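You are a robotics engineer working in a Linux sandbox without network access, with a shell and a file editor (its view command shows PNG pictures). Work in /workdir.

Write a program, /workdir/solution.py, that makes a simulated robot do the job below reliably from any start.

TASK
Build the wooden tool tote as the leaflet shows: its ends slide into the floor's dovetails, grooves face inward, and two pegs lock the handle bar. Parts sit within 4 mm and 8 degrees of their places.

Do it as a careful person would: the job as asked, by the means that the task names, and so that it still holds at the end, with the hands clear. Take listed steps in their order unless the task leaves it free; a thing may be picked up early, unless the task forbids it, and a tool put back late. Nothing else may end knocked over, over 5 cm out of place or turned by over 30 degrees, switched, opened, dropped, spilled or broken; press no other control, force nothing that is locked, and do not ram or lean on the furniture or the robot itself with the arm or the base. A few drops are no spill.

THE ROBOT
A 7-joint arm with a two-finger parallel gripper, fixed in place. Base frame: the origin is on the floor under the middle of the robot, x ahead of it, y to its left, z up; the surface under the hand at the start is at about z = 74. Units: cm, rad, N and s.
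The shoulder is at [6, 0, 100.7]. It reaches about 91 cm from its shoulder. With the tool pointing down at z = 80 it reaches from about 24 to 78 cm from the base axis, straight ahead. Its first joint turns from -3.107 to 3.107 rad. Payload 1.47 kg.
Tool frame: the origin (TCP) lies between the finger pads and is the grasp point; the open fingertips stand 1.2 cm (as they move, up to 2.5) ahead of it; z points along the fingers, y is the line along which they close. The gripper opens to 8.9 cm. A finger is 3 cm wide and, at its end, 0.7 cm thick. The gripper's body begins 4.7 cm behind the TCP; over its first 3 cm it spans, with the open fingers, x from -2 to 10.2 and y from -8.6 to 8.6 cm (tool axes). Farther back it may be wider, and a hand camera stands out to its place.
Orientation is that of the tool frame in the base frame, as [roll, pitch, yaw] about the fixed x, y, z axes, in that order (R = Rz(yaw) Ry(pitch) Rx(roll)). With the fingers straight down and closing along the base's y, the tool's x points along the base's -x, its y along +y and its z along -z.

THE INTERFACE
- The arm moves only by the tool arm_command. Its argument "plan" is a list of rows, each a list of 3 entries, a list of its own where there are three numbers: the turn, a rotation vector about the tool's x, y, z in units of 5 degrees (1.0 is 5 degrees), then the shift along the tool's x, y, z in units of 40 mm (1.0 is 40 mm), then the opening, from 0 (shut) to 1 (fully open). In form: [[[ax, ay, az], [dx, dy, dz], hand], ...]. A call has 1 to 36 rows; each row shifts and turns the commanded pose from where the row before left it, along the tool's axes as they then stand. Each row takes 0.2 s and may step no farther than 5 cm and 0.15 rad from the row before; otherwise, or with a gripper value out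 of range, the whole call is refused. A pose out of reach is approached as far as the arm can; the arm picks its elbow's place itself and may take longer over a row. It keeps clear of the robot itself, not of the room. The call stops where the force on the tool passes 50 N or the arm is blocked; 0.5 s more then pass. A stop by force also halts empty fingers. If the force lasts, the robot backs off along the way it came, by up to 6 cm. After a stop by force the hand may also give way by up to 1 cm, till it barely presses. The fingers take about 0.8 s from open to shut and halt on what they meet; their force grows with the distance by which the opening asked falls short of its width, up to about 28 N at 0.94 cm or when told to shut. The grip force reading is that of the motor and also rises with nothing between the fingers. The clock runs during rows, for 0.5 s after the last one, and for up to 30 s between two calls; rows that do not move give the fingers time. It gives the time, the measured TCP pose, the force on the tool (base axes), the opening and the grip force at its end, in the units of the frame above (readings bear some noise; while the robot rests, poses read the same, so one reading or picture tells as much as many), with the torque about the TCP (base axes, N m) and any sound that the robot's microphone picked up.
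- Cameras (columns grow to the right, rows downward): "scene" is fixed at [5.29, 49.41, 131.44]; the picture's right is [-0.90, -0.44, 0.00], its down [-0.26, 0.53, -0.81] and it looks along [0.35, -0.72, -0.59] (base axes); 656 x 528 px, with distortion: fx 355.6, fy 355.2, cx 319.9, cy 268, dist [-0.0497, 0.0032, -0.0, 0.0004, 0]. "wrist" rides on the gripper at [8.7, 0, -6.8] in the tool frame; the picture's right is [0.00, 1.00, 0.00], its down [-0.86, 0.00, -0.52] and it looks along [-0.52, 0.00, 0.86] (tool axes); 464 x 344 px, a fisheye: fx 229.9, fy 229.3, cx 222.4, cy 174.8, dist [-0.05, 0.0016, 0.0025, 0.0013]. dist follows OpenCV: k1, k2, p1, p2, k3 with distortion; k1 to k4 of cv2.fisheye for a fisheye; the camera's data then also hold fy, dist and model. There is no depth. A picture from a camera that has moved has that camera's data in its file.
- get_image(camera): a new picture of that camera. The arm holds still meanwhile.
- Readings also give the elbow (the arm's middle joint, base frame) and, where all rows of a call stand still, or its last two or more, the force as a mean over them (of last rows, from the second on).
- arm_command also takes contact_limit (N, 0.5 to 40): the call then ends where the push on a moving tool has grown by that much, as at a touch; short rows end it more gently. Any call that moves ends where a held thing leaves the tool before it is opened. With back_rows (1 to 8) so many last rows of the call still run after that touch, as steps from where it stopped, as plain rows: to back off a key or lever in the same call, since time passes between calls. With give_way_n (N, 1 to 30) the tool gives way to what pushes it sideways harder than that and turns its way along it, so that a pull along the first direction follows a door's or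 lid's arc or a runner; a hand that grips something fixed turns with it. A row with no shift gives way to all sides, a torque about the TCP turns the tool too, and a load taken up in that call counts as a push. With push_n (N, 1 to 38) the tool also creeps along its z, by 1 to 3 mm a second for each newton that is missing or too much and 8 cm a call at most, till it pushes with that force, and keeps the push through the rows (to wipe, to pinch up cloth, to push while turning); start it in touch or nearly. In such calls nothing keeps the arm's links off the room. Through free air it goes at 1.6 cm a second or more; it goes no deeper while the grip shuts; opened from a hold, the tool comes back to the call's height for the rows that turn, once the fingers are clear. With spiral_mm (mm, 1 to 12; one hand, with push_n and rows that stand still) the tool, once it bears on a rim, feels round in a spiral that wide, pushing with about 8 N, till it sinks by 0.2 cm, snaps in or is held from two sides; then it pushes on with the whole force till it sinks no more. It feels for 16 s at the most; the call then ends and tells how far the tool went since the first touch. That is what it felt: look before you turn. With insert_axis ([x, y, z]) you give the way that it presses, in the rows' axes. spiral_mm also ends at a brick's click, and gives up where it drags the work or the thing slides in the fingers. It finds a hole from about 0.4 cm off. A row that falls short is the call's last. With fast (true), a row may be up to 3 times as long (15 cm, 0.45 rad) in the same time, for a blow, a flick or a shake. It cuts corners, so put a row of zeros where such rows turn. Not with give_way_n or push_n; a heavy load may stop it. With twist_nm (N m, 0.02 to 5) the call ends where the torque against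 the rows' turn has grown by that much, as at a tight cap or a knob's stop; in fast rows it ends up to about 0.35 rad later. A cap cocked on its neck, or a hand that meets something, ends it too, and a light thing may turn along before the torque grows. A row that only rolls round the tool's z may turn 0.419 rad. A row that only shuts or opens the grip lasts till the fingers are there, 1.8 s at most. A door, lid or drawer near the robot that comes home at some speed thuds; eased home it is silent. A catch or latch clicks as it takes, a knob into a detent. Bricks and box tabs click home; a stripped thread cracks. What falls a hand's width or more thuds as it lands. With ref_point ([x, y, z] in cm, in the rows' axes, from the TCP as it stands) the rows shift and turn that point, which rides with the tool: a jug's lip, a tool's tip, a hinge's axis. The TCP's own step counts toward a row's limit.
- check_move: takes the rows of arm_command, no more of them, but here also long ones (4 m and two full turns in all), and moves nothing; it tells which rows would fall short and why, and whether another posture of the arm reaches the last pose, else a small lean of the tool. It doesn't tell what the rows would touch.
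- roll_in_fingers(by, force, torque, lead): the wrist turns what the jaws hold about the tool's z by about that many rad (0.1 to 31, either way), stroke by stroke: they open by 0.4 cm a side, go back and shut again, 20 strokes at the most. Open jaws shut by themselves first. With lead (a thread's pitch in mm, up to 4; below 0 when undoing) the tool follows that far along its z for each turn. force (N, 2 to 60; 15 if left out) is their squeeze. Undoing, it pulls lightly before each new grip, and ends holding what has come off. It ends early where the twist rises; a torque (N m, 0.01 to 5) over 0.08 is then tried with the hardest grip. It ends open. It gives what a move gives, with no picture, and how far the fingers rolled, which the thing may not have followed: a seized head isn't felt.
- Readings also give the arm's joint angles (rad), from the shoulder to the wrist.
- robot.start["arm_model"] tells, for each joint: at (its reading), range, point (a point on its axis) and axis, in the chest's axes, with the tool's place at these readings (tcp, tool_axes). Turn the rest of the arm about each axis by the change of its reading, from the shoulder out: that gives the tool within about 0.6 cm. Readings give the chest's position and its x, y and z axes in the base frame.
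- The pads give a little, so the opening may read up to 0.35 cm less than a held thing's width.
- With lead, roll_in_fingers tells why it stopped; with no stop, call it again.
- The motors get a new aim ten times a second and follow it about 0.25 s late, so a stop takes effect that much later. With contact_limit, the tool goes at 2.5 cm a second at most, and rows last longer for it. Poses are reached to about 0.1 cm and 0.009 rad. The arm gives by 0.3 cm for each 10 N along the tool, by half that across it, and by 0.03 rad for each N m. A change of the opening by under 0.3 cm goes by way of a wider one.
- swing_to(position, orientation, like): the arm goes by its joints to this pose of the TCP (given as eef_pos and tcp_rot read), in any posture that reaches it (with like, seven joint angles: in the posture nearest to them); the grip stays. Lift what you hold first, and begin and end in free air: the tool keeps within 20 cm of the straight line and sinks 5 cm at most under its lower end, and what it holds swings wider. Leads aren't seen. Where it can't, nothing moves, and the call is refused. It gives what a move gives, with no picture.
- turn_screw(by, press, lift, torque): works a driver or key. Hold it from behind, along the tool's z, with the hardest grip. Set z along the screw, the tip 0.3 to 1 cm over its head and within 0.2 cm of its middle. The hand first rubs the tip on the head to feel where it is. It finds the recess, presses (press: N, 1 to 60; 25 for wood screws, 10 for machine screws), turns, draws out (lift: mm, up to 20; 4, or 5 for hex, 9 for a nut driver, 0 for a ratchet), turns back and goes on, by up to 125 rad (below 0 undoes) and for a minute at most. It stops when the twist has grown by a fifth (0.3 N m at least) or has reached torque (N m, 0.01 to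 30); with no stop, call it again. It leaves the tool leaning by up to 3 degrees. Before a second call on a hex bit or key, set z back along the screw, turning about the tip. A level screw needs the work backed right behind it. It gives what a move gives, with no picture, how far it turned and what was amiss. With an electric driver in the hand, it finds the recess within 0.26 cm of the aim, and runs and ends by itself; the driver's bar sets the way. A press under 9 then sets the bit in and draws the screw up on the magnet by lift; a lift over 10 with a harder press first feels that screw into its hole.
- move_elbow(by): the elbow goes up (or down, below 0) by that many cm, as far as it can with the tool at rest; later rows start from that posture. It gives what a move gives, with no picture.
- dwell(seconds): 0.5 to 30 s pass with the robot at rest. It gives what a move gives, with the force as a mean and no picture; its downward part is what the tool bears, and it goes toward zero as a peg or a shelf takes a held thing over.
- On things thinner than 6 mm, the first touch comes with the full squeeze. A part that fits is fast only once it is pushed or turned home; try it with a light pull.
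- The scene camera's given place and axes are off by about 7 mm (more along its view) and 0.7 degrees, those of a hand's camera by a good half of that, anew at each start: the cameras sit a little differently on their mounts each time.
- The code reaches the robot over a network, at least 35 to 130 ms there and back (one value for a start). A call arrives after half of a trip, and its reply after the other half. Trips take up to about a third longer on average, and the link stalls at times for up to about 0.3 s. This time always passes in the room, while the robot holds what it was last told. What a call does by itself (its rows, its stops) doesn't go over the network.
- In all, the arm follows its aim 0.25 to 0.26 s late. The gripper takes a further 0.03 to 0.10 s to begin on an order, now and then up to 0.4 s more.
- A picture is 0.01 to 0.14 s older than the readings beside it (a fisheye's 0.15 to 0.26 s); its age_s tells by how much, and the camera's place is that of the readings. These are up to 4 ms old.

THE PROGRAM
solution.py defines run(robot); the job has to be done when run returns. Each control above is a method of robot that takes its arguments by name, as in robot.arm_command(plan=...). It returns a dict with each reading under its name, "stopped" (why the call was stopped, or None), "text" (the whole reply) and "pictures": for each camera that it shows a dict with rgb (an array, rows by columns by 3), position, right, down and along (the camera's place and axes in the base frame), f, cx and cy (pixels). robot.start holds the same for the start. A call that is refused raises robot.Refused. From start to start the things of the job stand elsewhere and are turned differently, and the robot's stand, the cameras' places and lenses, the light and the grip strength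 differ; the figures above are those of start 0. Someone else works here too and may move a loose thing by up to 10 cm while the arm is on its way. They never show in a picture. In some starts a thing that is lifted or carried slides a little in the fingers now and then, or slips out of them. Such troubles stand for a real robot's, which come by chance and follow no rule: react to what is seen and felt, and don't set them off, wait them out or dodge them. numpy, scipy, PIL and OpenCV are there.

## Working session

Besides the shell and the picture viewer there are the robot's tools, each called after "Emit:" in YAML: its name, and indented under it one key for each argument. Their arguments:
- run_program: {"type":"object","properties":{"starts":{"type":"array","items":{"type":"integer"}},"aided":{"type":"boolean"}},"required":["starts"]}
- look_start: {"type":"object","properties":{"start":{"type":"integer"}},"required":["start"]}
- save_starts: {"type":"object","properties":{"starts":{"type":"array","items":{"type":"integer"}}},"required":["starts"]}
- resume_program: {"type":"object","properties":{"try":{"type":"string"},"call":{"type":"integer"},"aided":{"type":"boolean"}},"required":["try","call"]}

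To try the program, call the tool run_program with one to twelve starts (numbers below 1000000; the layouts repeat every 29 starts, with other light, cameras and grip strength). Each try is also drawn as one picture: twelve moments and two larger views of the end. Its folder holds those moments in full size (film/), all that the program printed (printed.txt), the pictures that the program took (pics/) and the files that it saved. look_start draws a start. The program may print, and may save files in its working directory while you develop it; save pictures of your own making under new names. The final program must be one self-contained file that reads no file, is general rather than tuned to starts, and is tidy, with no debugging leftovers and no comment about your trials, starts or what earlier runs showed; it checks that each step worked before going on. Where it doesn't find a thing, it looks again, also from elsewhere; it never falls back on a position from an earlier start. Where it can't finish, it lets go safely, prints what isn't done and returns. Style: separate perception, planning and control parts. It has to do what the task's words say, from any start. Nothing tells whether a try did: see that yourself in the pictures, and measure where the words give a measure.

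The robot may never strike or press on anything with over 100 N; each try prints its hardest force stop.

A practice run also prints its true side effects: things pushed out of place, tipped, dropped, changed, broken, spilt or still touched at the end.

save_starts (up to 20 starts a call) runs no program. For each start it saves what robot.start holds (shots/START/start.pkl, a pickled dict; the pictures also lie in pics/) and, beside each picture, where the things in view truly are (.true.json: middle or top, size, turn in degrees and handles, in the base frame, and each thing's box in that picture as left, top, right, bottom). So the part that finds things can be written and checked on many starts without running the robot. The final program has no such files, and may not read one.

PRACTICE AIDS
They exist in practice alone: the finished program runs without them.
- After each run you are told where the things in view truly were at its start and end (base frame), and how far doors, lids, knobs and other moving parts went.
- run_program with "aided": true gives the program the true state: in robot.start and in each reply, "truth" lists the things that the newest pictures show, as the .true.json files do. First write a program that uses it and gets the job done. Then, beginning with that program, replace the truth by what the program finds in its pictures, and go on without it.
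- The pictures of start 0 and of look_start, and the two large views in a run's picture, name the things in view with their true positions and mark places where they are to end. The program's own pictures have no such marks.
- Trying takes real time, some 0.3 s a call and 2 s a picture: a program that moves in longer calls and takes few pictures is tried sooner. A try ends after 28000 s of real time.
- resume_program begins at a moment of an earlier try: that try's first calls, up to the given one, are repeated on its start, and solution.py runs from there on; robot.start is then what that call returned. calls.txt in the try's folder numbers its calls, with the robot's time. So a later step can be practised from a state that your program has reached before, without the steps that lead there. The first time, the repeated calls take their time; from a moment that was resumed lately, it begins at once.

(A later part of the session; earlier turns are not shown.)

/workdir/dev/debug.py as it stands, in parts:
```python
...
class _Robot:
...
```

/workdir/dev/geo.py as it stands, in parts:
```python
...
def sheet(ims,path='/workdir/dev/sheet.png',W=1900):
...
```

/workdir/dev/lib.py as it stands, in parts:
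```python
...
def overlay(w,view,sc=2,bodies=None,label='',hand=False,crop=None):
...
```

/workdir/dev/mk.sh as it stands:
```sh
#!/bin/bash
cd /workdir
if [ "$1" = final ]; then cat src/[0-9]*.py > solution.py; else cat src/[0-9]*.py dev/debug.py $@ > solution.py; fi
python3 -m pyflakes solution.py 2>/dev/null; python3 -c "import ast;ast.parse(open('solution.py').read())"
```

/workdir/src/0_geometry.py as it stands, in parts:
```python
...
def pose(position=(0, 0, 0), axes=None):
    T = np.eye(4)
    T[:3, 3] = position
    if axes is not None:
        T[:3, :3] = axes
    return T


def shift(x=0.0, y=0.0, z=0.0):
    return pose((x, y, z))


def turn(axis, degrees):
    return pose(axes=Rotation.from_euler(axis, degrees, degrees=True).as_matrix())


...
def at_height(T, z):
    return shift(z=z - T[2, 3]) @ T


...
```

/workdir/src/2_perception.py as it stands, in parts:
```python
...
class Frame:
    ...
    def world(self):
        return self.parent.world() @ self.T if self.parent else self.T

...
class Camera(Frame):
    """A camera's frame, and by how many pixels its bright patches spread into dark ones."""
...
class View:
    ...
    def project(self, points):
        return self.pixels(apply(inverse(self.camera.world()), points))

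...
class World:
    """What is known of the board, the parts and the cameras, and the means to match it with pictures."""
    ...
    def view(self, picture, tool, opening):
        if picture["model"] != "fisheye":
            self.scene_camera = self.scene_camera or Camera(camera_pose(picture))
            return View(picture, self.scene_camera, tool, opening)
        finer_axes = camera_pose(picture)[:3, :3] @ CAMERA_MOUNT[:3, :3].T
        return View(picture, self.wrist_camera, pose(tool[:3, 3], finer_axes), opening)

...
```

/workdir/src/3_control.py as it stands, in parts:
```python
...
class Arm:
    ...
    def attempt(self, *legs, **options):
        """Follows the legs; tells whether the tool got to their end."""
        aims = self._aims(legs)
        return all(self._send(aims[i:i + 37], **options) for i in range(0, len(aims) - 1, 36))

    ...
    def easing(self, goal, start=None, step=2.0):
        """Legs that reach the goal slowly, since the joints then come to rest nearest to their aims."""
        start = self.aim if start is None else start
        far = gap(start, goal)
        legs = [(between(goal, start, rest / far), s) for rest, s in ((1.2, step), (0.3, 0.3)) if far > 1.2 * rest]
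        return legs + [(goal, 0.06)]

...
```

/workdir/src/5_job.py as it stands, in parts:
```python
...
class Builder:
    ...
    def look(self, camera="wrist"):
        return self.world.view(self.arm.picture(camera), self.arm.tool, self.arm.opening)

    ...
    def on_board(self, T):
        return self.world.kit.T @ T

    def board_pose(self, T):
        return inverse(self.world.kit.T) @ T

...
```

```bash
cd /workdir; cut -c1-230 runs/010_start0/printed.txt | sed 's/the force on the tool changed.*/TOUCH/' | head -150
```

```text
      fit#1 build kit[ -0.21  -0.47   0.14 |  -1    2   -5] floor s0.94
  1   1.7 survey<build               n2  at [-13.52  -7.66  32.99] F [-0.1 -1.1 -0.2] M [0.02 0.01 0.  ] w 8.88   
  2   5.2 swing<survey               n0  at [-0.   -0.01 32.98] F [-0.4  1.   0.4] M [-0.02 -0.01 -0.  ] w 8.88   
  3   6.4 survey<build               n3  at [-0.05 -0.09 24.96] F [-0.6  0.1 -0.6] M [ 0.    0.   -0.01] w 8.88   
      fit#3 build kit[  1.56   0.89  -0.18 |   2   -2    8] floor s0.74
  6  10.3 survey<build               n6  at [-20.16   0.11  21.05] F [ 0.   0.1 -0. ] M [-0.    0.    0.04] w 3.01   
      fit#5 build kit[  0.06  -0.10   0.16 |  -0   -0   -0] floor s0.85
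  9  15.1 survey<build               n11 at [-10.01  -2.01  19.5 ] F [-0.  -0.3  0. ] M [-0.01  0.    0.04] w 3.01   
      fit#7 build kit[ -0.43   0.18  -0.04 |  -0    2   -0] floor s0.86
 12  18.1 survey<build               n5  at [3.94 0.02 9.  ] F [ 0.6 -0.   0.4] M [0.01 0.03 0.04] w 3.01   
      fit#9 build kit[ -0.03  -0.00  -0.08 |   0   -1   -2] floor s0.90
 15  22.6 survey<build               n12 at [ 4.06 -0.01  8.88] F [-0.4  0.1 -0.6] M [0.01 0.   0.02] w 3.01   
      fit#11 build kit[  0.01   0.01   0.05 |  -1   -1    1] floor s0.92
 18  27.1 survey<build               n12 at [2.07 0.02 8.88] F [-0.2 -0.3 -0.7] M [-0.01  0.02  0.04] w 3.01   
      fit#13 build kit[ -0.00   0.00   0.01 |   1    0    0] floor s0.93
 21  31.7 survey<build               n12 at [22.08 -2.05 19.5 ] F [-0.4 -0.1 -0. ] M [ 0.02  0.01 -0.  ] w 3.01   
      fit#15 build kit[ -0.00  -0.00  -0.04 |   0    0   -1] floor s0.93
      fit#16 build kit[ -0.01   0.01  -0.04 |  -1   -1   -0] floor s0.99
      fit#17 build kit[ -0.00   0.00  -0.00 |  -0    0   -0] floor s0.98
      fit#19 build kit[  0.00   0.00   0.00 |   0    0    0] floor s0.95
      fit#20 build kit[  0.00   0.00   0.00 |   0    0    0] floor s0.95
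 25  39.5 hover<pick                 n15 at [-19.88  -7.09  18.53] F [ 0.4  0.2 -0.7] M [-0.03 -0.02  0.  ] w 2.75   
      fit#22 pick kit[ -0.02   0.00  -0.01 |  -0   -0    1] first end [  0.02   0.03  -0.07 |  -6   -1    5] s0.93 floor s0.97
 28  45.6 pick<fit_end               n13 at [-19.81  -6.98  11.5 ] F [-0.4  0.1  0.5] M [ 0.02 -0.04 -0.02] w 2.75 {'contact_limit': 5}  
 29  47.2 set_opening<pick           n3  at [-19.84  -6.99  11.39] F [-1.7 -1.2  0.1] M [-0.03  0.21 -0.06] w 1.22   
 30  49.9 lift<fit_end               n11 at [-19.73  -7.05  15.65] F [ 0.4 -0.3 -1. ] M [ 0.01 -0.03 -0.  ] w 1.22 {'contact_limit': 8}  
 31  55.5 carry<fit_end              n25 at [ 11.77 -10.3   12.91] F [ 0.6 -0.2 -1.1] M [ 0.02  0.03 -0.04] w 1.22   
      fit#25 line_up kit[  0.01   0.00   0.02 |   0   -0   -1] grip[ -0.09   0.12  -0.05 |   7    7   -1] first end [  0.19 -10.22   0.60 |   8    7    1] s0.91 floor s0.97
 35  58.4 line_up<fit_end            n4  at [ 11.46 -10.3   12.94] F [-0.   0.5 -2. ] M [-0.03 -0.04 -0.01] w 1.22 {'contact_limit': 4}  
      fit#28 line_up kit[ -0.01  -0.00  -0.01 |   0    0    0] grip[ -0.10   0.12  -0.06 |   7    8    0] first end [ -0.10 -10.32   0.65 |   1    4    1] s0.92 floor s0.97
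 39  61.7 fit_end<build              n6  at [ 11.53 -10.45  12.43] F [-0.3 -0.1 -1.5] M [-0.03 -0.02 -0.03] w 1.22 {'contact_limit': 4}  
      fit#31 line_up kit[  0.01  -0.02  -0.00 |  -0   -0   -0] grip[ -0.10   0.12  -0.05 |   7    7   -0] first end [ -0.06 -10.45   0.17 |   0    3   -0] s0.92 floor s0.97
 43  64.3 line_up<fit_end            n2  at [ 11.58 -10.26  12.38] F [ 0.1 -0.2 -1.4] M [ 0.01 -0.   -0.  ] w 1.22 {'contact_limit': 4}  
      fit#34 line_up kit[  0.01   0.01   0.02 |   0   -0   -0] grip[ -0.10   0.12  -0.05 |   7    8   -0] first end [  0.01 -10.32   0.07 |   0    3   -0] s0.91 floor s0.97
 47  69.6 feel_to<fit_end            n16 at [11.53 -8.83 12.25] F [-0.1 -0.3  0.1] M [ 0.03 -0.04  0.01] w 1.22 {'contact_limit': 2.5}  
 48  74.3 feel_to<fit_end            n21 at [11.45 -0.44 12.26] F [ 0.7 -1.   0.4] M [ 0.01 -0.1  -0.01] w 1.22 {'contact_limit': 4}  
 49  76.1 feel_to<fit_end            n6  at [11.45 -0.14 12.28] F [ 0.7 -0.  -0.1] M [ 0.02 -0.09 -0.04] w 1.22 {'contact_limit': 4}  
      fit#37 fit_end kit[ -0.01  -0.02  -0.01 |  -0    0    0] grip[ -0.12   0.12  -0.03 |   6   11    0] first end [ -0.07  -0.14  -0.02 |   3    0   -1] s0.94 floor s0.98
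 53  79.2 feel_to<fit_end            n5  at [11.52  0.03 12.3 ] F [ 0.2  0.1 -0.7] M [-0.02 -0.03  0.01] w 1.22 {'contact_limit': 4} stopped in row 5: TOUCH
 54  80.6 set_opening<let_go         n3  at [11.46 -0.08 12.17] F [ 0.9 -0.1 -0.2] M [-0.    0.01 -0.02] w 2.75   
 55  82.2 let_go<fit_end             n5  at [11.5   0.02 19.24] F [ 0.2  0.2 -0.6] M [-0.01 -0.02 -0.03] w 2.75   
      fit#40 check_seat kit[ -0.00   0.00  -0.02 |   0    0   -0] first end [  0.02  -0.03  -0.03 |  -2   -0    3] s0.89 floor s0.97
 59  87.2 hover<pick                 n14 at [-26.8   -7.22  18.39] F [0.2 0.4 0.7] M [ 0.01 -0.03 -0.  ] w 2.74   
      fit#42 pick kit[  0.02   0.01  -0.01 |   0    0   -0] second end [ -0.01   0.01  -0.04 |  -2   -1   -2] s0.95 floor s0.97
 62  93.1 pick<fit_end               n12 at [-26.75  -7.14  11.19] F [ 0.6  0.3 -0. ] M [0.01 0.03 0.03] w 2.72 {'contact_limit': 5}  
 63  94.6 set_opening<pick           n3  at [-26.76  -7.14  11.19] F [-0.8 -0.5  0.3] M [-0.    0.02 -0.04] w 1.20   
 64  97.2 lift<fit_end               n10 at [-26.71  -7.33  15.17] F [-0.1 -0.1 -1.5] M [-0.    0.01 -0.03] w 1.20 {'contact_limit': 8}  
 65 101.6 carry<fit_end              n19 at [-11.33 -10.57  12.63] F [ 0.6 -0.  -1.7] M [0.01 0.01 0.03] w 1.20   
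      fit#45 line_up kit[ -0.02   0.01   0.02 |  -0    0    1] grip[  0.01   0.04   0.03 |   3   -3    1] second end [  0.12 -10.50   0.48 |  -4    3   -0] s0.96 floor s0.94
 69 104.6 line_up<fit_end            n4  at [-11.46 -10.51  12.67] F [ 0.8 -0.4 -1.5] M [-0.01  0.05 -0.03] w 1.20 {'contact_limit': 4}  
      fit#48 line_up kit[ -0.01   0.02  -0.01 |  -0   -0    0] grip[  0.04   0.04   0.13 |   3  -12    1] second end [ -0.02 -10.49   0.45 | -13    3   -2] s0.94 floor s0.95
 73 107.7 line_up<fit_end            n5  at [-11.46 -10.51  12.84] F [-0.  -0.1 -1.8] M [ 0.01  0.01 -0.03] w 1.20 {'contact_limit': 4}  
      fit#51 line_up kit[  0.00  -0.02  -0.01 |   0   -0   -1] grip[  0.04   0.04   0.10 |   3  -10    1] second end [  0.02 -10.35   0.66 |  -0   -1    8] s0.94 floor s0.96
 77 111.1 fit_end<build              n6  at [-11.45 -10.52  12.33] F [ 0.9 -0.  -0.5] M [ 0.02  0.03 -0.01] w 1.20 {'contact_limit': 4}  
      fit#54 line_up kit[ -0.02  -0.01   0.01 |  -0    0    1] grip[  0.03   0.04   0.09 |   3   -8    1] second end [  0.03 -10.30   0.15 |   3    0    0] s0.94 floor s0.95
 81 113.6 line_up<fit_end            n2  at [-11.45 -10.49  12.34] F [ 0.2 -0.1 -1.5] M [ 0.02 -0.    0.01] w 1.20 {'contact_limit': 4}  
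      fit#57 line_up kit[ -0.00   0.00  -0.00 |  -0    0    0] grip[  0.03   0.04   0.10 |   4   -8    1] second end [  0.03 -10.30   0.15 |   3    1    0] s0.93 floor s0.95
 85 115.9 line_up<fit_end            n1  at [-11.45 -10.49  12.3 ] F [-0.1 -0.9 -1.5] M [-0.01  0.    0.  ] w 1.20 {'contact_limit': 4}  
      fit#60 line_up kit[ -0.00   0.00  -0.01 |  -0    0    0] grip[  0.03   0.04   0.11 |   4   -7    1] second end [  0.03 -10.30   0.11 |   4    1    1] s0.93 floor s0.95
 89 118.4 line_up<fit_end            n2  at [-11.49 -10.33  12.28] F [-0.  -0.1 -0.5] M [ 0.02 -0.01 -0.03] w 1.20 {'contact_limit': 4}  
      fit#63 line_up kit[  0.03  -0.00   0.01 |  -0    0   -0] grip[  0.04   0.04   0.13 |   4  -13    1] second end [ -0.08 -10.33   0.04 | -13    5   -1] s0.94 floor s0.96
 93 121.4 line_up<fit_end            n4  at [-11.56 -10.51  12.35] F [-1.4 -0.2 -1.4] M [-0.02  0.01  0.  ] w 1.20 {'contact_limit': 4}  
 94 124.3 feel_to<fit_end            n15 at [-11.45  -9.72  12.23] F [-1.2 -0.1 -3.7] M [-0.13  0.08  0.05] w 1.20 {'contact_limit': 2.5} stopped in row 11: TOUCH
 95 129.4 feel_to<fit_end            n23 at [-11.47  -0.61  12.23] F [ 0.   0.8 -1.9] M [-0.02  0.03 -0.02] w 1.20 {'contact_limit': 4}  
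 96 131.2 feel_to<fit_end            n6  at [-11.53  -0.36  12.21] F [ 0.3 -0.1 -1.4] M [-0.02 -0.06 -0.05] w 1.20 {'contact_limit': 4}  
      fit#66 fit_end kit[  0.00   0.02   0.01 |  -0   -0    0] grip[ -0.01   0.05   0.04 |   0   -4    1] second end [  0.03  -0.21   0.06 |  10   -5    2] s0.95 floor s0.97
100 135.2 feel_to<fit_end            n9  at [-11.54  -0.03  12.09] F [0.9 0.2 0.4] M [-0.17 -0.16 -0.05] w 1.20 {'contact_limit': 4}  
101 136.6 set_opening<let_go         n3  at [-11.54  -0.04  12.09] F [-0.3 -0.3  0.4] M [-0.02  0.   -0.01] w 2.73   
102 138.1 let_go<fit_end             n5  at [-11.58  -0.1   19.24] F [ 0.1 -0.1 -0.2] M [ 0.    0.01 -0.02] w 2.73   
      fit#69 check_seat kit[ -0.01  -0.04  -0.01 |   0   -0   -0] second end [  0.02   0.06   0.03 |  -3   -1   -0] s0.93 floor s0.95
106 143.6 hover<pick                 n16 at [25.08 -6.37 11.4 ] F [0.  0.4 0. ] M [-0.03  0.02  0.01] w 2.56   
      fit#71 pick kit[  0.04  -0.01   0.06 |   0   -0   -1] first side [  0.01  -0.02  -0.02 |   1    1   -1] s0.96 floor s0.88
109 148.8 pick<fit_side              n12 at [24.96 -6.16  6.54] F [ 0.2 -0.2  0.1] M [ 0.   -0.    0.01] w 2.56 {'contact_limit': 5}  
110 150.3 set_opening<pick           n3  at [24.96 -6.23  6.52] F [-0.5 -1.1  1.2] M [-0.11 -0.01 -0.08] w 1.02   
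111 152.5 lift<fit_side              n8  at [24.95 -6.21  9.67] F [-0.9  0.3 -1.6] M [-0.01  0.03  0.02] w 1.02 {'contact_limit': 8}  
112 159.1 carry<fit_side             n30 at [-2.17  5.71 14.92] F [ 0.8 -0.1  0.1] M [-0.02 -0.01 -0.01] w 1.02   
      fit#74 line_up kit[ -0.02   0.02  -0.02 |  -0    0    0] grip[ -0.01  -0.06   0.02 |  -5    3   -2] first side [ -0.12   0.06   8.23 |  -2   -1    2] s0.89 floor s0.96
116 161.6 line_up<fit_side           n2  at [-2.13  5.61 14.91] F [-0.3 -0.7 -1.2] M [-0.04  0.02  0.01] w 1.02 {'contact_limit': 4}  
      fit#77 line_up kit[  0.00   0.02  -0.01 |  -0    0    0] grip[ -0.01  -0.06   0.03 |  -6    3   -2] first side [ -0.08  -0.04   8.21 |  -2   -1    2] s0.88 floor s0.96
120 166.8 feel_to<fit_side           n15 at [-2.15  5.6  11.8 ] F [-0.1  0.  -1.7] M [ 0.02 -0.02  0.02] w 1.02 {'contact_limit': 2.5}  
      fit#80 line_up kit[ -0.01  -0.01   0.01 |  -0    0    0] grip[  0.00  -0.06   0.01 |  -4    4   -3] first side [ -0.07  -0.01   5.11 |   0   -1    3] s0.89 floor s0.97
124 169.8 line_up<lower_in           n4  at [-2.1   5.51 11.66] F [ 0.6  0.8 -0.4] M [ 0.02 -0.   -0.  ] w 1.02 {'contact_limit': 4}  
      fit#83 line_up kit[ -0.00   0.01  -0.03 |  -0    0   -0] grip[ -0.05  -0.03   0.09 | -12   -6   -2] first side [ -0.18  -0.21   4.88 | -12   16    2] s0.92 floor s0.97
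128 173.4 line_up<lower_in           n7  at [-1.98  5.64 11.67] F [-0.7  0.2 -1.6] M [ 0.03  0.04 -0.04] w 1.02 {'contact_limit': 4}  
      fit#86 line_up kit[  0.01  -0.01  -0.00 |  -0    0    0] grip[ -0.00  -0.06   0.01 |  -6    2   -2] first side [  0.09   0.08   4.98 |   8   -4   -7] s0.88 floor s0.96
132 176.4 line_up<lower_in           n4  at [-2.09  5.59 11.73] F [ 0.   0.3 -1.4] M [-0.01  0.04  0.01] w 1.02 {'contact_limit': 4}  
      fit#89 line_up kit[ -0.01  -0.01   0.00 |  -0    0    0] grip[ -0.00  -0.06   0.01 |  -6    2   -2] first side [  0.00   0.06   5.02 |   8   -4    2] s0.90 floor s0.96
136 179.2 line_up<lower_in           n3  at [-2.09  5.62 11.68] F [-0.5  0.4  0. ] M [ 0.01  0.02 -0.02] w 1.02 {'contact_limit': 4}  
137 182.7 feel_to<lower_in           n15 at [-2.05  5.66 10.78] F [-0.8 -0.1 -0.4] M [0.01 0.02 0.01] w 1.02 {'contact_limit': 2.5}  
138 186.1 feel_to<lower_in           n14 at [-2.09  5.62  6.9 ] F [-0.2 -0.1  2.2] M [-0.   -0.12 -0.01] w 1.02 {'contact_limit': 5}  
139 187.7 set_opening<let_go         n3  at [-2.11  5.6   6.75] F [-0.1  0.1  0.1] M [ 0.01 -0.02 -0.  ] w 2.54   
140 189.0 let_go<fit_side            n4  at [-2.05  5.56 11.49] F [-0.  -0.8 -1.2] M [-0.01  0.02 -0.01] w 2.54   
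      fit#92 check_seat kit[ -0.02   0.01  -0.00 |  -0    0    0] first side [ -0.09   0.02   0.16 |  -1    8   -2] s0.98 floor s0.95
144 194.4 hover<pick                 n16 at [ 25.04 -12.39  11.11] F [-0.7 -1.1 -0.3] M [0.01 0.01 0.  ] w 2.54   
      fit#94 pick kit[ -0.00   0.01   0.02 |   0    0   -1] second side [  0.00  -0.14   0.05 |  -9    1   -2] s0.93 floor s0.89
147 199.6 pick<fit_side              n12 at [ 25.04 -12.55   6.61] F [ 0.1 -0.3  0.5] M [0.01 0.02 0.02] w 2.54 {'contact_limit': 5}  
148 201.2 set_opening<pick           n3  at [ 25.04 -12.55   6.61] F [-0.3  0.2  0.1] M [0.02 0.04 0.  ] w 0.98   
149 203.3 lift<fit_side              n8  at [ 24.99 -12.49   9.66] F [ 0.1  0.7 -0.6] M [-0.02  0.03 -0.03] w 0.98 {'contact_limit': 8}  
150 209.3 carry<fit_side             n27 at [-2.07 -5.57 14.86] F [-0.7  0.  -1.2] M [-0.04  0.03 -0.04] w 0.98   
      fit#97 line_up kit[  0.03  -0.00  -0.03 |   0   -0    1] grip[  0.02   0.04  -0.02 |  -7    2   -2] second side [ -0.10  -0.00   8.17 |  -9    2   -2] s0.93 floor s0.90
154 212.3 line_up<fit_side           n4  at [-2.04 -5.52 14.89] F [-0.4  0.2 -1.7] M [-0.   -0.02  0.02] w 0.98 {'contact_limit': 4}  
      fit#100 line_up kit[ -0.03  -0.01  -0.00 |   0   -0   -1] grip[ -0.02   0.05   0.03 |  -6  -10    0] second side [ -0.10   0.09   8.09 |   3   10   -3] s0.92 floor s0.91
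158 215.3 line_up<fit_side           n4  at [-1.94 -5.65 14.94] F [ 0.3  0.4 -0.7] M [-0.03  0.01  0.02] w 0.98 {'contact_limit': 4}  
      fit#103 line_up kit[  0.02  -0.03   0.00 |   0   -0   -0] grip[  0.02   0.03  -0.03 |  -4   -1   -1] second side [  0.06   0.01   8.23 |  -2   -1    8] s0.90 floor s0.90
162 220.7 feel_to<fit_side           n16 at [-2.03 -5.54 11.86] F [ 1.2 -0.8 -1. ] M [ 0.02 -0.    0.01] w 0.98 {'contact_limit': 2.5}  
      fit#106 line_up kit[ -0.00   0.04  -0.01 |   0    0    0] grip[  0.03   0.03  -0.03 |  -4    3   -2] second side [  0.05   0.01   5.17 |  -2   -6    0] s0.92 floor s0.93
166 223.7 line_up<lower_in           n4  at [-2.02 -5.63 11.69] F [ 0.6  0.3 -0.8] M [ 0.02  0.03 -0.02] w 0.98 {'contact_limit': 4}  
      fit#109 line_up kit[  0.01  -0.03   0.00 |   0   -0   -0] grip[  0.02   0.03  -0.00 |  -3    0   -1] second side [ -0.01   0.09   4.91 |   5    3    2] s0.89 floor s0.94
170 226.3 line_up<lower_in           n2  at [-2.08 -5.67 11.77] F [-0.   0.1 -1.3] M [ 0.   -0.    0.03] w 0.98 {'contact_limit': 4}  
      fit#112 line_up kit[ -0.00   0.04  -0.00 |  -0    0    0] grip[  0.03   0.02  -0.03 |   1    3   -2] second side [ -0.02  -0.10   5.03 |   2   -5    1] s0.93 floor s0.96
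174 228.9 line_up<lower_in           n2  at [-1.97 -5.57 11.66] F [-0.4  0.2 -0.4] M [-0.03  0.01 -0.02] w 0.98 {'contact_limit': 4}  
      fit#115 line_up kit[ -0.01  -0.03  -0.02 |  -0    0   -0] grip[  0.02   0.02  -0.02 |   8    3   -2] second side [  0.04   0.08   4.91 |   6    2    1] s0.93 floor s0.95
178 231.8 line_up<lower_in           n3  at [-1.98 -5.55 11.65] F [ 0.1  0.6 -0.6] M [-0.02  0.04 -0.01] w 0.98 {'contact_limit': 4}  
179 234.5 feel_to<lower_in           n15 at [-2.   -5.58 11.27] F [ 0.1 -0.4 -1.8] M [-0.01  0.07  0.01] w 0.98 {'contact_limit': 2.5} stopped in row 11: TOUCH
180 235.6 feel_to<lower_in           n15 at [-1.97 -5.5  11.15] F [ 0.5  0.  -1. ] M [-0.    0.04  0.01] w 0.98 {'contact_limit': 5} stopped in row 3: TOUCH
181 237.0 set_opening<let_go         n3  at [-1.96 -5.5  11.15] F [ 0.3 -0.5  0.5] M [-0.01 -0.01 -0.01] w 2.53   
182 238.3 let_go<fit_side            n4  at [-2.02 -5.52 15.72] F [ 0.  -0.2 -0.1] M [-0.    0.01  0.  ] w 2.53   
      fit#118 check_seat kit[  0.02   0.04   0.01 |  -0   -0    0] second side [  0.21   0.12   3.82 |   0    1   -6] s0.46 floor s0.90
186 244.0 hover<pick                 n17 at [-22.66   8.59   9.85] F [-0.5  0.1 -0.4] M [ 0.02 -0.01 -0.01] w 2.40   
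      fit#120 pick kit[  0.01  -0.03   0.04 |  -0    0    1] first divider [ -0.01  -0.04  -0.08 |  -2   -1    3] s0.96 floor s0.88
189 249.1 pick<fit_divider           n12 at [-22.47   8.52   5.4 ] F [-1.2 -0.2 -0.3] M [0.02 0.01 0.02] w 2.40 {'contact_limit': 5}  
190 250.6 set_opening<pick           n3  at [-22.46   8.52   5.41] F [-0.2  0.4  0.4] M [-0.01  0.02 -0.01] w 0.81   
191 252.8 lift<fit_divider           n8  at [-22.39   8.62   8.17] F [ 0.5 -0.3 -0.5] M [-0.02 -0.01 -0.  ] w 0.81 {'contact_limit': 8}  
192 259.4 carry<fit_divider          n30 at [ 5.63  0.13 13.84] F [0.6 0.2 0.4] M [-0.   -0.02 -0.01] w 0.81   
      fit#123 line_up kit[ -0.03   0.01  -0.00 |  -0   -0    1] grip[  0.03   0.02  -0.07 |  -1   -6    1] first divider [  0.13   0.01   6.66 |  -7    2    1] s0.90 floor s0.91
196 262.3 line_up<fit_divider        n3  at [ 5.49  0.22 13.75] F [-0.1  0.5 -0.8] M [-0.02  0.01  0.01] w 0.81 {'contact_limit': 4}  
      fit#126 line_up kit[  0.01  -0.01   0.01 |   0   -0   -0] grip[  0.05   0.02  -0.12 |  -2  -10    0] first divider [ -0.02   0.14   6.58 |  -4    4    1] s0.92 floor s0.89
200 265.2 line_up<fit_divider        n3  at [ 5.49 -0.04 13.62] F [ 0.   0.5 -0.1] M [ 0.02 -0.02 -0.  ] w 0.81 {'contact_limit': 4}  
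      fit#129 line_up kit[ -0.00   0.01  -0.02 |   0   -0   -0] grip[  0.06   0.01  -0.15 |  -2  -10    1] first divider [  0.01  -0.06   6.52 |  -1   -3    0] s0.87 floor s0.91
      fit#132 line_up kit[ -0.00   0.00  -0.01 |   0   -0   -0] grip[  0.06   0.01  -0.15 |  -2  -11    1] first divider [  0.02  -0.07   6.53 |  -1   -3    1] s0.87 floor s0.91
206 269.4 line_up<lower_in           n7  at [ 5.59  0.   13.06] F [ 0.2  0.3 -0.3] M [ 0.02 -0.05 -0.02] w 0.81 {'contact_limit': 4}  
      fit#135 line_up kit[  0.01   0.01   0.01 |  -0   -0    0] grip[  0.04   0.02  -0.08 |  -3   -7    1] first divider [  0.09   0.00   5.86 |  10   -0   -8] s0.87 floor s0.91
210 272.4 line_up<lower_in           n4  at [ 5.53  0.07 13.12] F [-0.1 -0.6 -0.1] M [ 0.01 -0.02  0.02] w 0.81 {'contact_limit': 4}  
      fit#138 line_up kit[ -0.00  -0.03   0.01 |  -0    0    0] grip[  0.03   0.02  -0.07 |  -3   -8    1] first divider [  0.02   0.02   5.91 |  -2    4    1] s0.87 floor s0.90
214 277.7 feel_to<lower_in           n15 at [ 5.45  0.05 12.21] F [ 0.5 -0.1  0.5] M [-0.   -0.02  0.01] w 0.81 {'contact_limit': 2.5}  
215 281.6 feel_to<lower_in           n17 at [5.41 0.1  7.25] F [-0.5 -0.5 -0.7] M [ 0.04 -0.02 -0.  ] w 0.81 {'contact_limit': 5}  
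216 283.0 set_opening<let_go         n3  at [5.41 0.09 7.25] F [ 0.4 -0.3  0.1] M [ 0.   -0.01  0.04] w 2.28   
217 284.1 let_go<fit_divider         n3  at [ 5.54  0.09 11.64] F [-0.6 -0.4  1.1] M [-0.04 -0.04  0.01] w 2.28   
      fit#141 check_seat kit[  0.01   0.01   0.03 |  -0    0   -0] first divider [ -0.04   0.09  -0.02 |  -6   -6    5] s0.61 floor s0.90
221 289.8 hover<pick                 n17 at [-30.28   8.51   9.79] F [-0.2  0.1  0.8] M [-0.   -0.02  0.02] w 2.41   
      fit#143 pick kit[  0.01   0.03   0.02 |   0    0    1] second divider [ -0.02  -0.07  -0.06 |  -0    4    1] s0.82 floor s0.86
224 294.8 pick<fit_divider           n12 at [-30.04   8.62   5.29] F [ 0.1 -0.3  1. ] M [-0.01 -0.02 -0.02] w 2.41 {'contact_limit': 5}  
225 296.4 set_opening<pick           n3  at [-30.04   8.6    5.29] F [ 0.4 -0.   0.3] M [-0.03 -0.04 -0.  ] w 0.81   
226 298.7 lift<fit_divider           n8  at [-30.11   8.73   8.05] F [ 0.8  0.1 -0. ] M [-0.01  0.01 -0.01] w 0.81 {'contact_limit': 8}  
227 305.2 carry<fit_divider          n30 at [-0.12  0.22 13.66] F [-0.2  0.8 -0.4] M [0.01 0.01 0.01] w 0.81   
      fit#146 line_up kit[ -0.05  -0.01  -0.05 |   0   -0   -0] grip[  0.11  -0.06  -0.11 |  -2    5   -0] second divider [ -0.04   0.22   6.68 |   1   -5    3] s0.89 floor s0.88
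231 308.5 line_up<fit_divider        n5  at [-0.04  0.03 13.56] F [ 0.4  0.1 -0.5] M [-0.04  0.03 -0.01] w 0.81 {'contact_limit': 4}  
      fit#149 line_up kit[  0.01  -0.03  -0.00 |   0   -0   -0] grip[  0.07  -0.06  -0.09 |  -2   -1    1] second divider [ -0.05  -0.02   6.52 |  -3    1   -4] s0.89 floor s0.87
      fit#152 line_up kit[ -0.00  -0.00  -0.00 |   0   -0   -0] grip[  0.06  -0.06  -0.07 |  -2   -2    2] second divider [ -0.05  -0.03   6.50 |  -4    1   -5] s0.90 floor s0.88
237 312.6 line_up<lower_in           n6  at [-0.01  0.   12.98] F [0.1 0.2 0.3] M [-0.04  0.01  0.  ] w 0.81 {'contact_limit': 4}  
```

View /workdir/runs/010_start0/film.png

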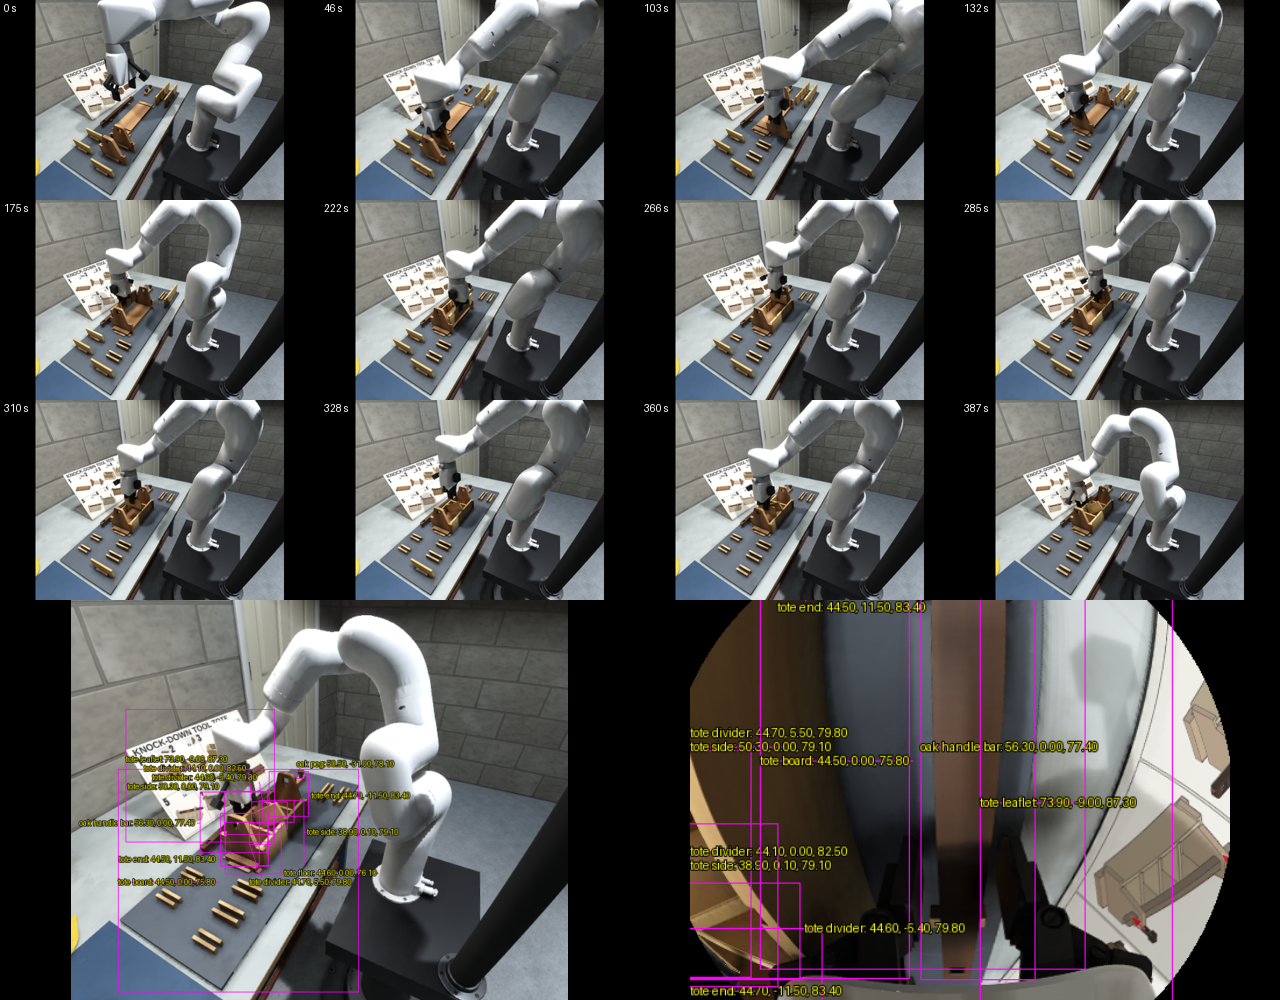

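```bash
cd /workdir && cut -c1-230 runs/010_start0/printed.txt | sed 's/the force on the tool changed.*/TOUCH/' | sed -n 150,190p
cat >> dev/lib.py <<'E'
def restore(w,st):
    fr=dict(kit=w.kit,grip=w.grip,wc=w.wrist_camera,floor=w.floor,tool=w.tool,**w.parts)
    if 'sc' in st['fr']:
        w.scene_camera=w.scene_camera or Camera(pose()); fr['sc']=w.scene_camera
    for k,(T,p,sp) in st['fr'].items():
        fr[k].T=T.copy(); fr[k].parent=fr.get(p)
        if k in('wc','sc'): fr[k].spread=sp
    w.missing={w.parts[m] for m in st['missing']}
def load(run):
    return pickle.load(open(glob.glob(f'/workdir/runs/{int(run):03d}_*/log.pkl')[0],'rb'))
def at_fit(L,i,when='after'):
    w=World(); restore(w,L[i][when])
    return w,[w.view(L[j]['pic'],L[j]['tool'],L[j]['opening']) for j in L[i]['views']]
def grid(ims,n,out='/workdir/dev/sheet.png'):
    H=max(i.shape[0] for i in ims); W=max(i.shape[1] for i in ims)
    ims=[cv2.copyMakeBorder(i,0,H-i.shape[0],0,W-i.shape[1],0) for i in ims]
    while len(ims)%n: ims.append(0*ims[0])
    cv2.imwrite(out,np.vstack([np.hstack(ims[k:k+n]) for k in range(0,len(ims),n)]))
E
cat > dev/show.py <<'E'
from lib import *
import sys
L=load(sys.argv[1]); mode=sys.argv[2]; ims=[]
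for i in map(int,sys.argv[3].split(',')):
    w,V=at_fit(L,i)
    for v in V[-2:]:
        if ('w' in mode and v.fisheye) or ('s' in mode and not v.fisheye):
            b=[w.board] if 'r' in mode else None
            sc=1.3 if 'm' in mode else 2
            if v.fisheye: ims.append(overlay(w,v,sc,b,label=str(i),hand='h' in mode))
            else:
                w.tool.T=v.tool; c=v.project(v.tool[:3,3][None]+(0,0,-3))[0]; x0=int(np.clip(c[0]-116,0,656-232)); y0=int(np.clip(c[1]-86,0,528-172))
                ims.append(overlay(w,v,2*sc,b,label=str(i),hand='h' in mode,crop=(x0,x0+232,y0,y0+172)))
grid(ims,3 if 'm' in mode else 2)
E
cd dev && python3 show.py 10 wsh 34,83,115
```

```text
237 312.6 line_up<lower_in           n6  at [-0.01  0.   12.98] F [0.1 0.2 0.3] M [-0.04  0.01  0.  ] w 0.81 {'contact_limit': 4}  
      fit#155 line_up kit[  0.02   0.02   0.03 |  -0   -0    0] grip[  0.06  -0.06  -0.07 |  -2   -3    2] second divider [ -0.03  -0.11   5.89 |  -5    2   -5] s0.88 floor s0.89
241 315.3 line_up<lower_in           n2  at [ 0.    0.19 12.93] F [-1.1  0.3 -0.8] M [ 0.    0.02 -0.02] w 0.81 {'contact_limit': 4}  
      fit#158 line_up kit[ -0.00  -0.01  -0.01 |  -0    0   -0] grip[  0.07  -0.06  -0.08 |  -2   -2    2] second divider [ -0.03   0.16   5.87 |   4    5    4] s0.89 floor s0.88
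245 318.2 line_up<lower_in           n2  at [ 0.02  0.1  12.97] F [ 0.5  0.3 -1.2] M [0.01 0.01 0.  ] w 0.81 {'contact_limit': 4}  
      fit#161 line_up kit[ -0.01  -0.01   0.02 |   0   -0   -0] grip[  0.15  -0.07  -0.15 |  -2   11   -1] second divider [  0.01   0.21   5.94 |  16    5    6] s0.85 floor s0.89
249 321.6 line_up<lower_in           n6  at [-0.   -0.04 12.87] F [-0.1  1.4  0.1] M [-0.02 -0.01 -0.03] w 0.81 {'contact_limit': 4}  
250 323.5 feel_to<lower_in           n15 at [-0.05 -0.12 12.71] F [-0.1 -0.7  1.6] M [-0.1  -0.01  0.  ] w 0.81 {'contact_limit': 2.5} stopped in row 7: TOUCH
251 324.6 feel_to<lower_in           n19 at [-0.06 -0.09 12.7 ] F [ 0.8 -0.   0.1] M [-0.05  0.02 -0.02] w 0.81 {'contact_limit': 5} stopped in row 3: TOUCH
252 326.0 set_opening<let_go         n3  at [ 0.05 -0.05 12.67] F [ 0.4 -1.  -0.5] M [ 0.   -0.    0.03] w 2.27   
253 327.1 let_go<fit_divider         n3  at [ 0.01 -0.13 17.25] F [-0.1  0.9  0.2] M [-0.02 -0.04  0.01] w 2.27   
      fit#164 check_seat kit[  0.01   0.00  -0.06 |  -0    0   -0] second divider [ -0.04  -0.07   5.52 |   0   -4    7] s0.56 floor s0.86
257 333.0 hover<pick                 n14 at [-33.39  -7.03   9.69] F [ 0.8 -0.   0.6] M [-0.04  0.03  0.01] w 2.40   
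      fit#166 pick kit[  0.00   0.07   0.05 |   0    0    1] third divider [ -0.00  -0.11  -0.07 |   1    0    2] s0.93 floor s0.87
260 337.8 pick<fit_divider           n11 at [-33.34  -6.93   5.29] F [-0.4  0.  -0.4] M [-0.04  0.03  0.01] w 2.40 {'contact_limit': 5}  
261 339.4 set_opening<pick           n3  at [-33.41  -6.95   5.27] F [-2.4 -0.5 -0.2] M [ 0.01  0.12 -0.02] w 0.85   
262 341.7 lift<fit_divider           n8  at [-33.34  -6.88   7.86] F [ 0.5  0.9 -0.1] M [-0.02 -0.03  0.02] w 0.85 {'contact_limit': 8}  
263 348.0 carry<fit_divider          n29 at [-5.34  0.19 13.67] F [-0.9  0.   0.7] M [-0.01 -0.02  0.01] w 0.85   
      fit#169 line_up kit[ -0.03  -0.06  -0.02 |  -0   -0   -1] grip[  0.01   0.10  -0.00 |  -0   -9    2] third divider [  0.19   0.04   6.58 |  -7   -2    2] s0.90 floor s0.86
267 351.1 line_up<fit_divider        n4  at [-5.49  0.13 13.67] F [-0.4 -0.7  0.2] M [0.01 0.01 0.02] w 0.85 {'contact_limit': 4}  
      fit#172 line_up kit[  0.01  -0.02  -0.00 |  -0   -0   -0] grip[ -0.00   0.10   0.02 |  -0  -10    2] third divider [  0.02  -0.06   6.56 |  -7   -1    2] s0.90 floor s0.85
      fit#175 line_up kit[  0.00   0.00  -0.00 |  -0    0   -0] grip[ -0.00   0.10   0.02 |  -1  -10    2] third divider [  0.02  -0.07   6.56 |  -7   -1    2] s0.90 floor s0.88
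273 355.5 line_up<lower_in           n7  at [-5.48  0.15 12.98] F [-0.1  0.1  0.7] M [-0.   -0.01 -0.  ] w 0.85 {'contact_limit': 4}  
      fit#178 line_up kit[ -0.00   0.01   0.01 |   0    0   -0] grip[  0.08   0.09  -0.05 |  -1    3    1] third divider [ -0.02   0.13   5.94 |  13    1    4] s0.86 floor s0.84
277 358.8 line_up<lower_in           n5  at [-5.48  0.17 12.98] F [-0.4 -0.5 -0.6] M [0.01 0.01 0.  ] w 0.85 {'contact_limit': 4}  
      fit#181 line_up kit[ -0.00  -0.00  -0.01 |  -0    0    0] grip[  0.10   0.09  -0.09 |  -1    5    0] third divider [ -0.00   0.14   5.98 |   7   -3   -2] s0.86 floor s0.81
281 361.7 line_up<lower_in           n3  at [-5.42  0.09 12.88] F [-0.3  0.9 -0.3] M [-0.05 -0.02 -0.02] w 0.85 {'contact_limit': 4}  
      fit#184 line_up kit[ -0.01   0.02  -0.00 |  -0    0   -0] grip[  0.01   0.10  -0.01 |  -1   -8    2] third divider [  0.02  -0.13   5.80 | -10    5   -3] s0.89 floor s0.86
285 365.0 line_up<lower_in           n5  at [-5.47  0.18 12.95] F [-0.5  0.5  0.6] M [0.   0.01 0.  ] w 0.85 {'contact_limit': 4}  
286 367.6 feel_to<lower_in           n15 at [-5.47  0.21 12.56] F [-0.6  0.2  0.4] M [-0.01  0.05  0.  ] w 0.85 {'contact_limit': 2.5} stopped in row 10: TOUCH
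287 372.0 feel_to<lower_in           n19 at [-5.44  0.21  7.18] F [ 0.3 -0.4  2.2] M [-0.05 -0.07  0.02] w 0.85 {'contact_limit': 5}  
288 373.5 set_opening<let_go         n3  at [-5.43  0.21  7.07] F [-0.9 -0.3  0.2] M [ 0.05 -0.   -0.02] w 2.28   
289 375.5 let_go<fit_divider         n3  at [-5.51 -0.02 11.59] F [0.4 0.3 2.1] M [-0.02  0.13 -0.02] w 2.32   
      fit#187 check_seat kit[  0.04  -0.01   0.05 |  -0   -1    0] third divider [  0.08   0.03   0.08 |  -6  -15   -4] s0.83 floor s0.76
293 382.3 hover<pick                 n19 at [ 3.03 11.81  7.16] F [0.  0.4 0.6] M [ 0.02 -0.03  0.03] w 3.58   
      fit#189 pick kit[ -0.04  -0.01  -0.01 |   0    0   -2] handle bar [ -0.19  -0.11  -0.01 |   4    4    4] s0.95 floor s0.47
296 387.4 pick<fit_bar               n12 at [ 2.84 11.79  3.83] F [-0.1  0.6  0.6] M [-0.03  0.05 -0.01] w 3.58 {'contact_limit': 5} stopped in row 12: TOUCH
Traceback (most recent call last):
  File "solution.py", line 970, in run
    try: _run(_Robot(robot))
         ~~~~^^^^^^^^^^^^^^^
```

View /workdir/dev/sheet.png

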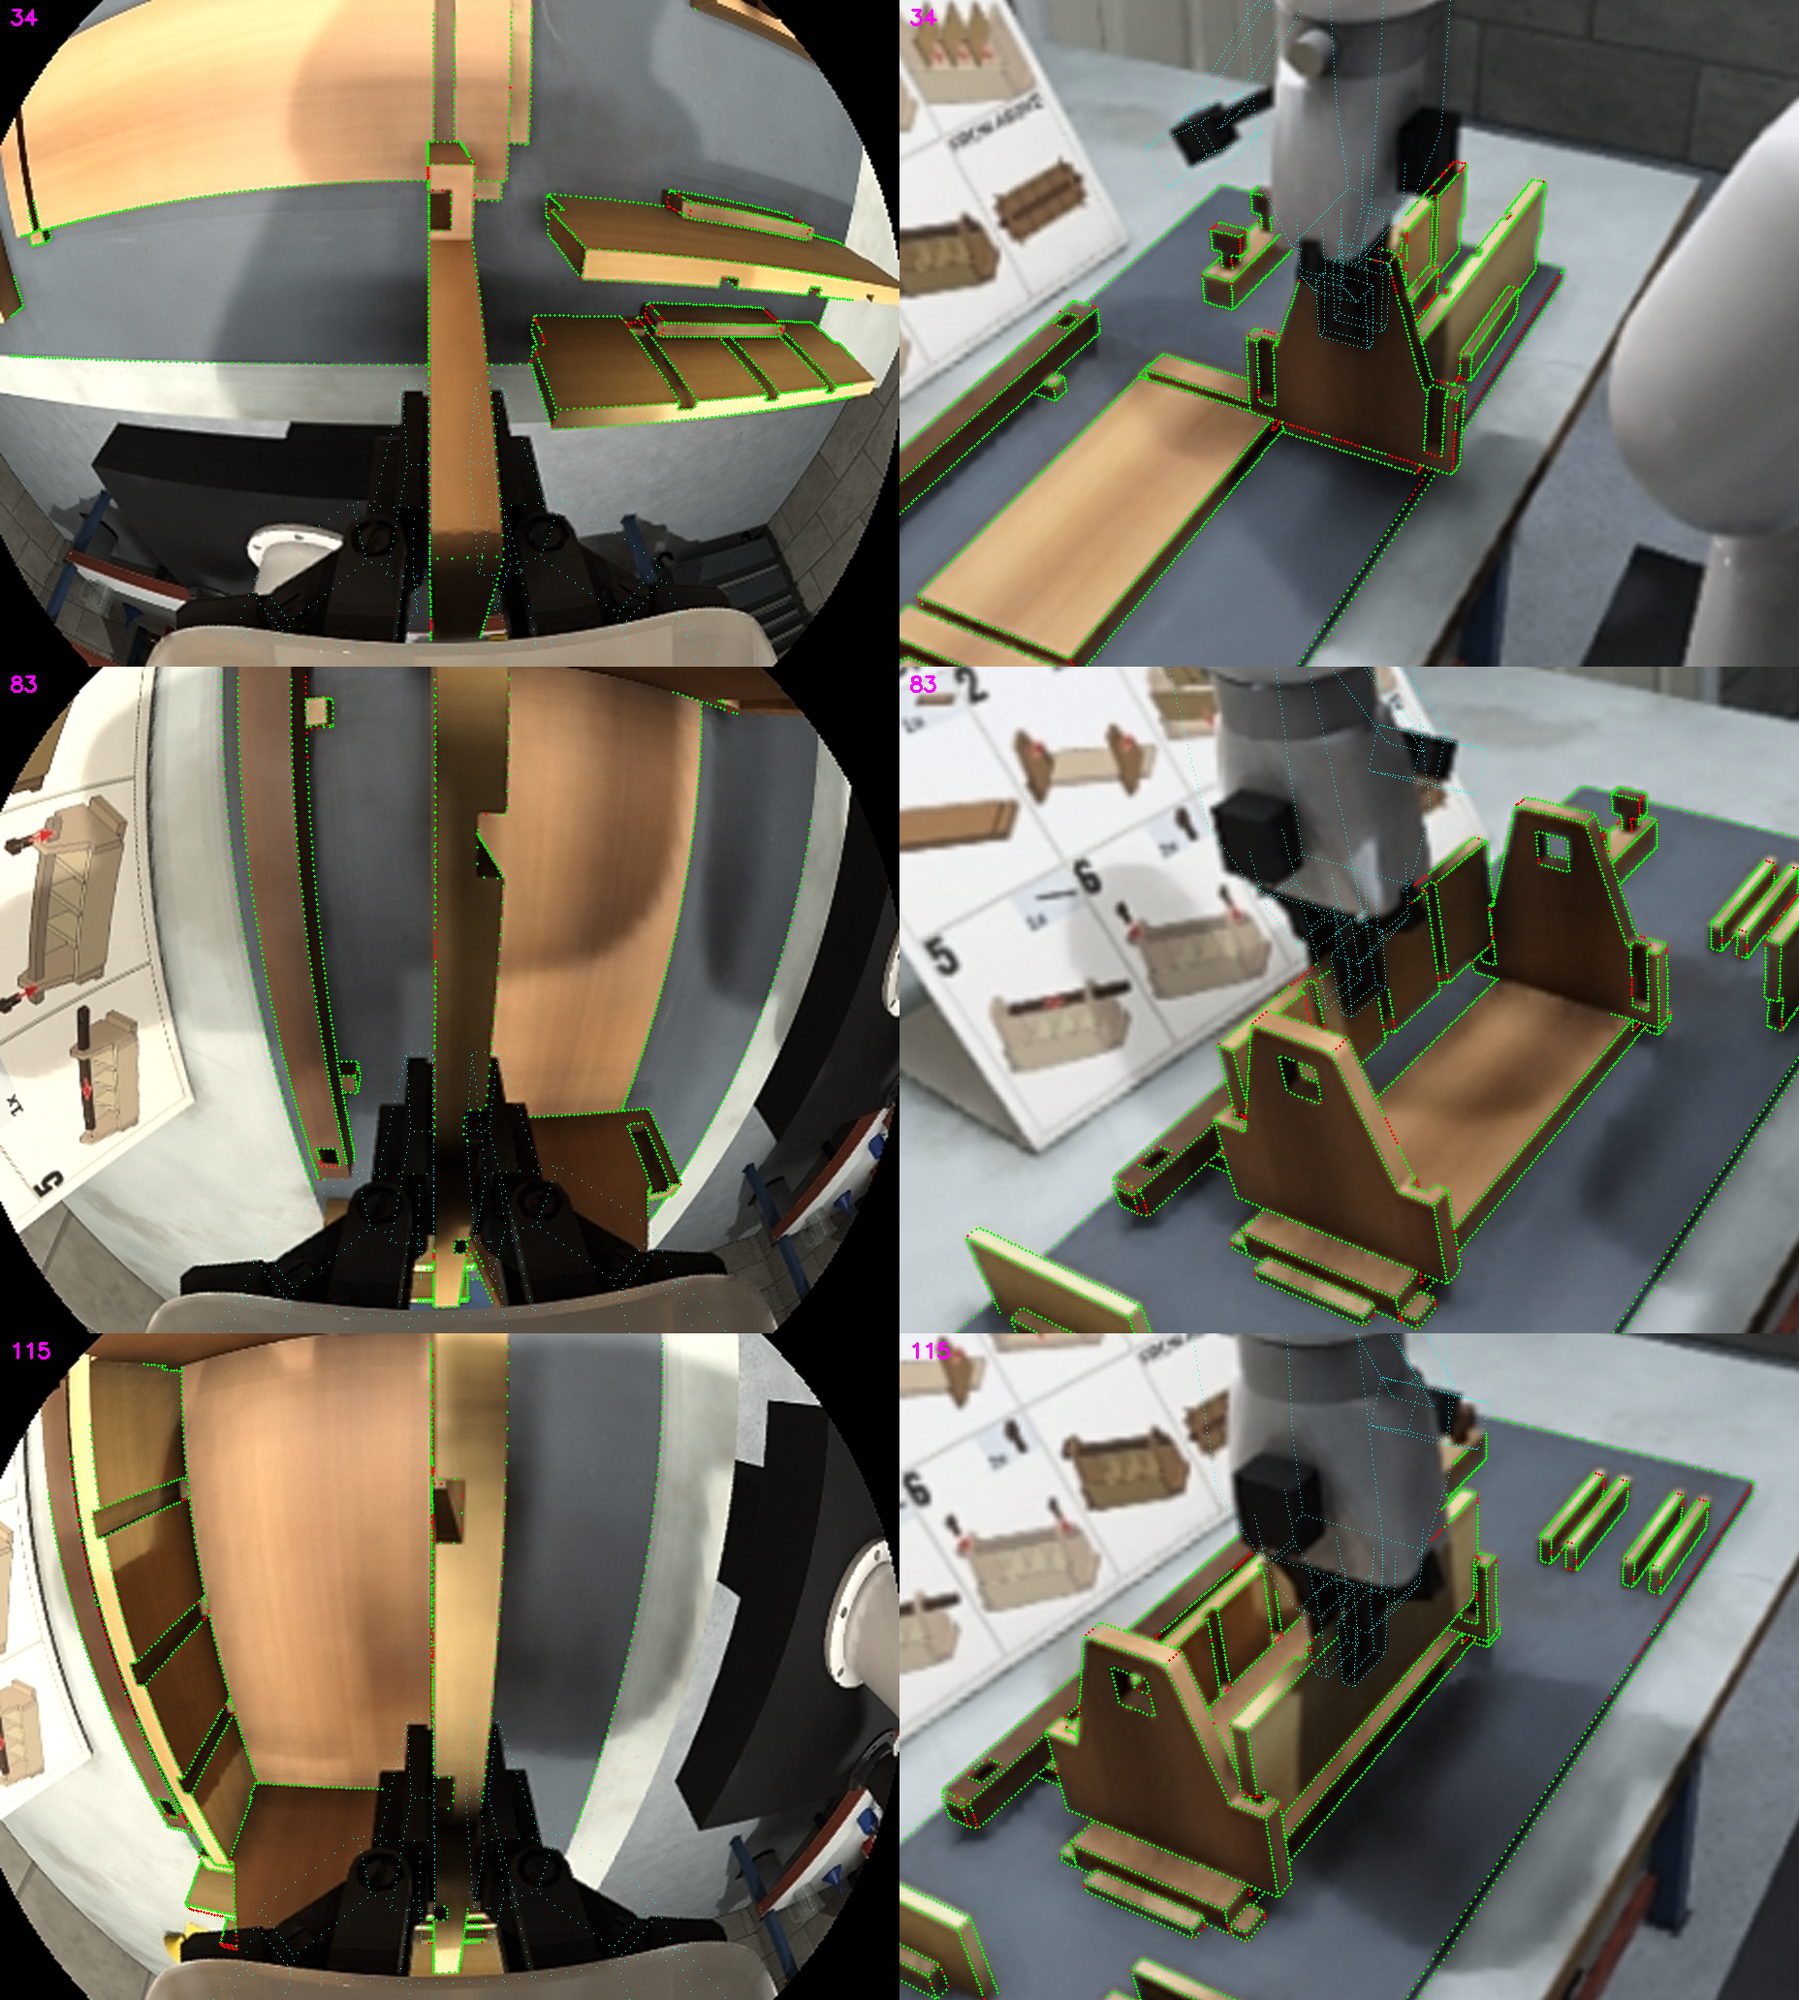

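```bash
cd /workdir && cat > dev/exp2.py <<'E'

def run(robot):
    robot=_Robot(robot); b=Builder(robot); arm=b.arm
    b.world.kit.T=shift(44.5,0,75.2)@turn('z',-90)
    arm.hand=0.0; T0=b.board_pose(arm.tool)
    for (du,dv,push,sp) in [(0,0.2,4,3),(0.2,0,4,3),(-0.15,-0.15,8,3),(0,-0.2,2,3),(0.15,0.2,3,4)]:
        print('---',du,dv,push,sp)
        T=shift(du,dv)@T0
        arm.attempt(*arm.easing(b.on_board(T)))
        if arm.attempt((b.on_board(shift(z=-0.9)@T),0.06),contact_limit=2.5): print('went in')
        else:
            arm.attempt((arm.aim,1),push_n=push,spiral_mm=sp); print(arm.reply['text'][:900]); print({k:v for k,v in arm.reply.items() if k not in ('text','pictures')})
            arm.aim=arm.tool
        arm.attempt((at_height(arm.aim,75.2+T0[2,3]),0.4))
        b.look('scene'); b.look()
E
dev/mk.sh dev/exp2.py
```

```text
(no output)
```

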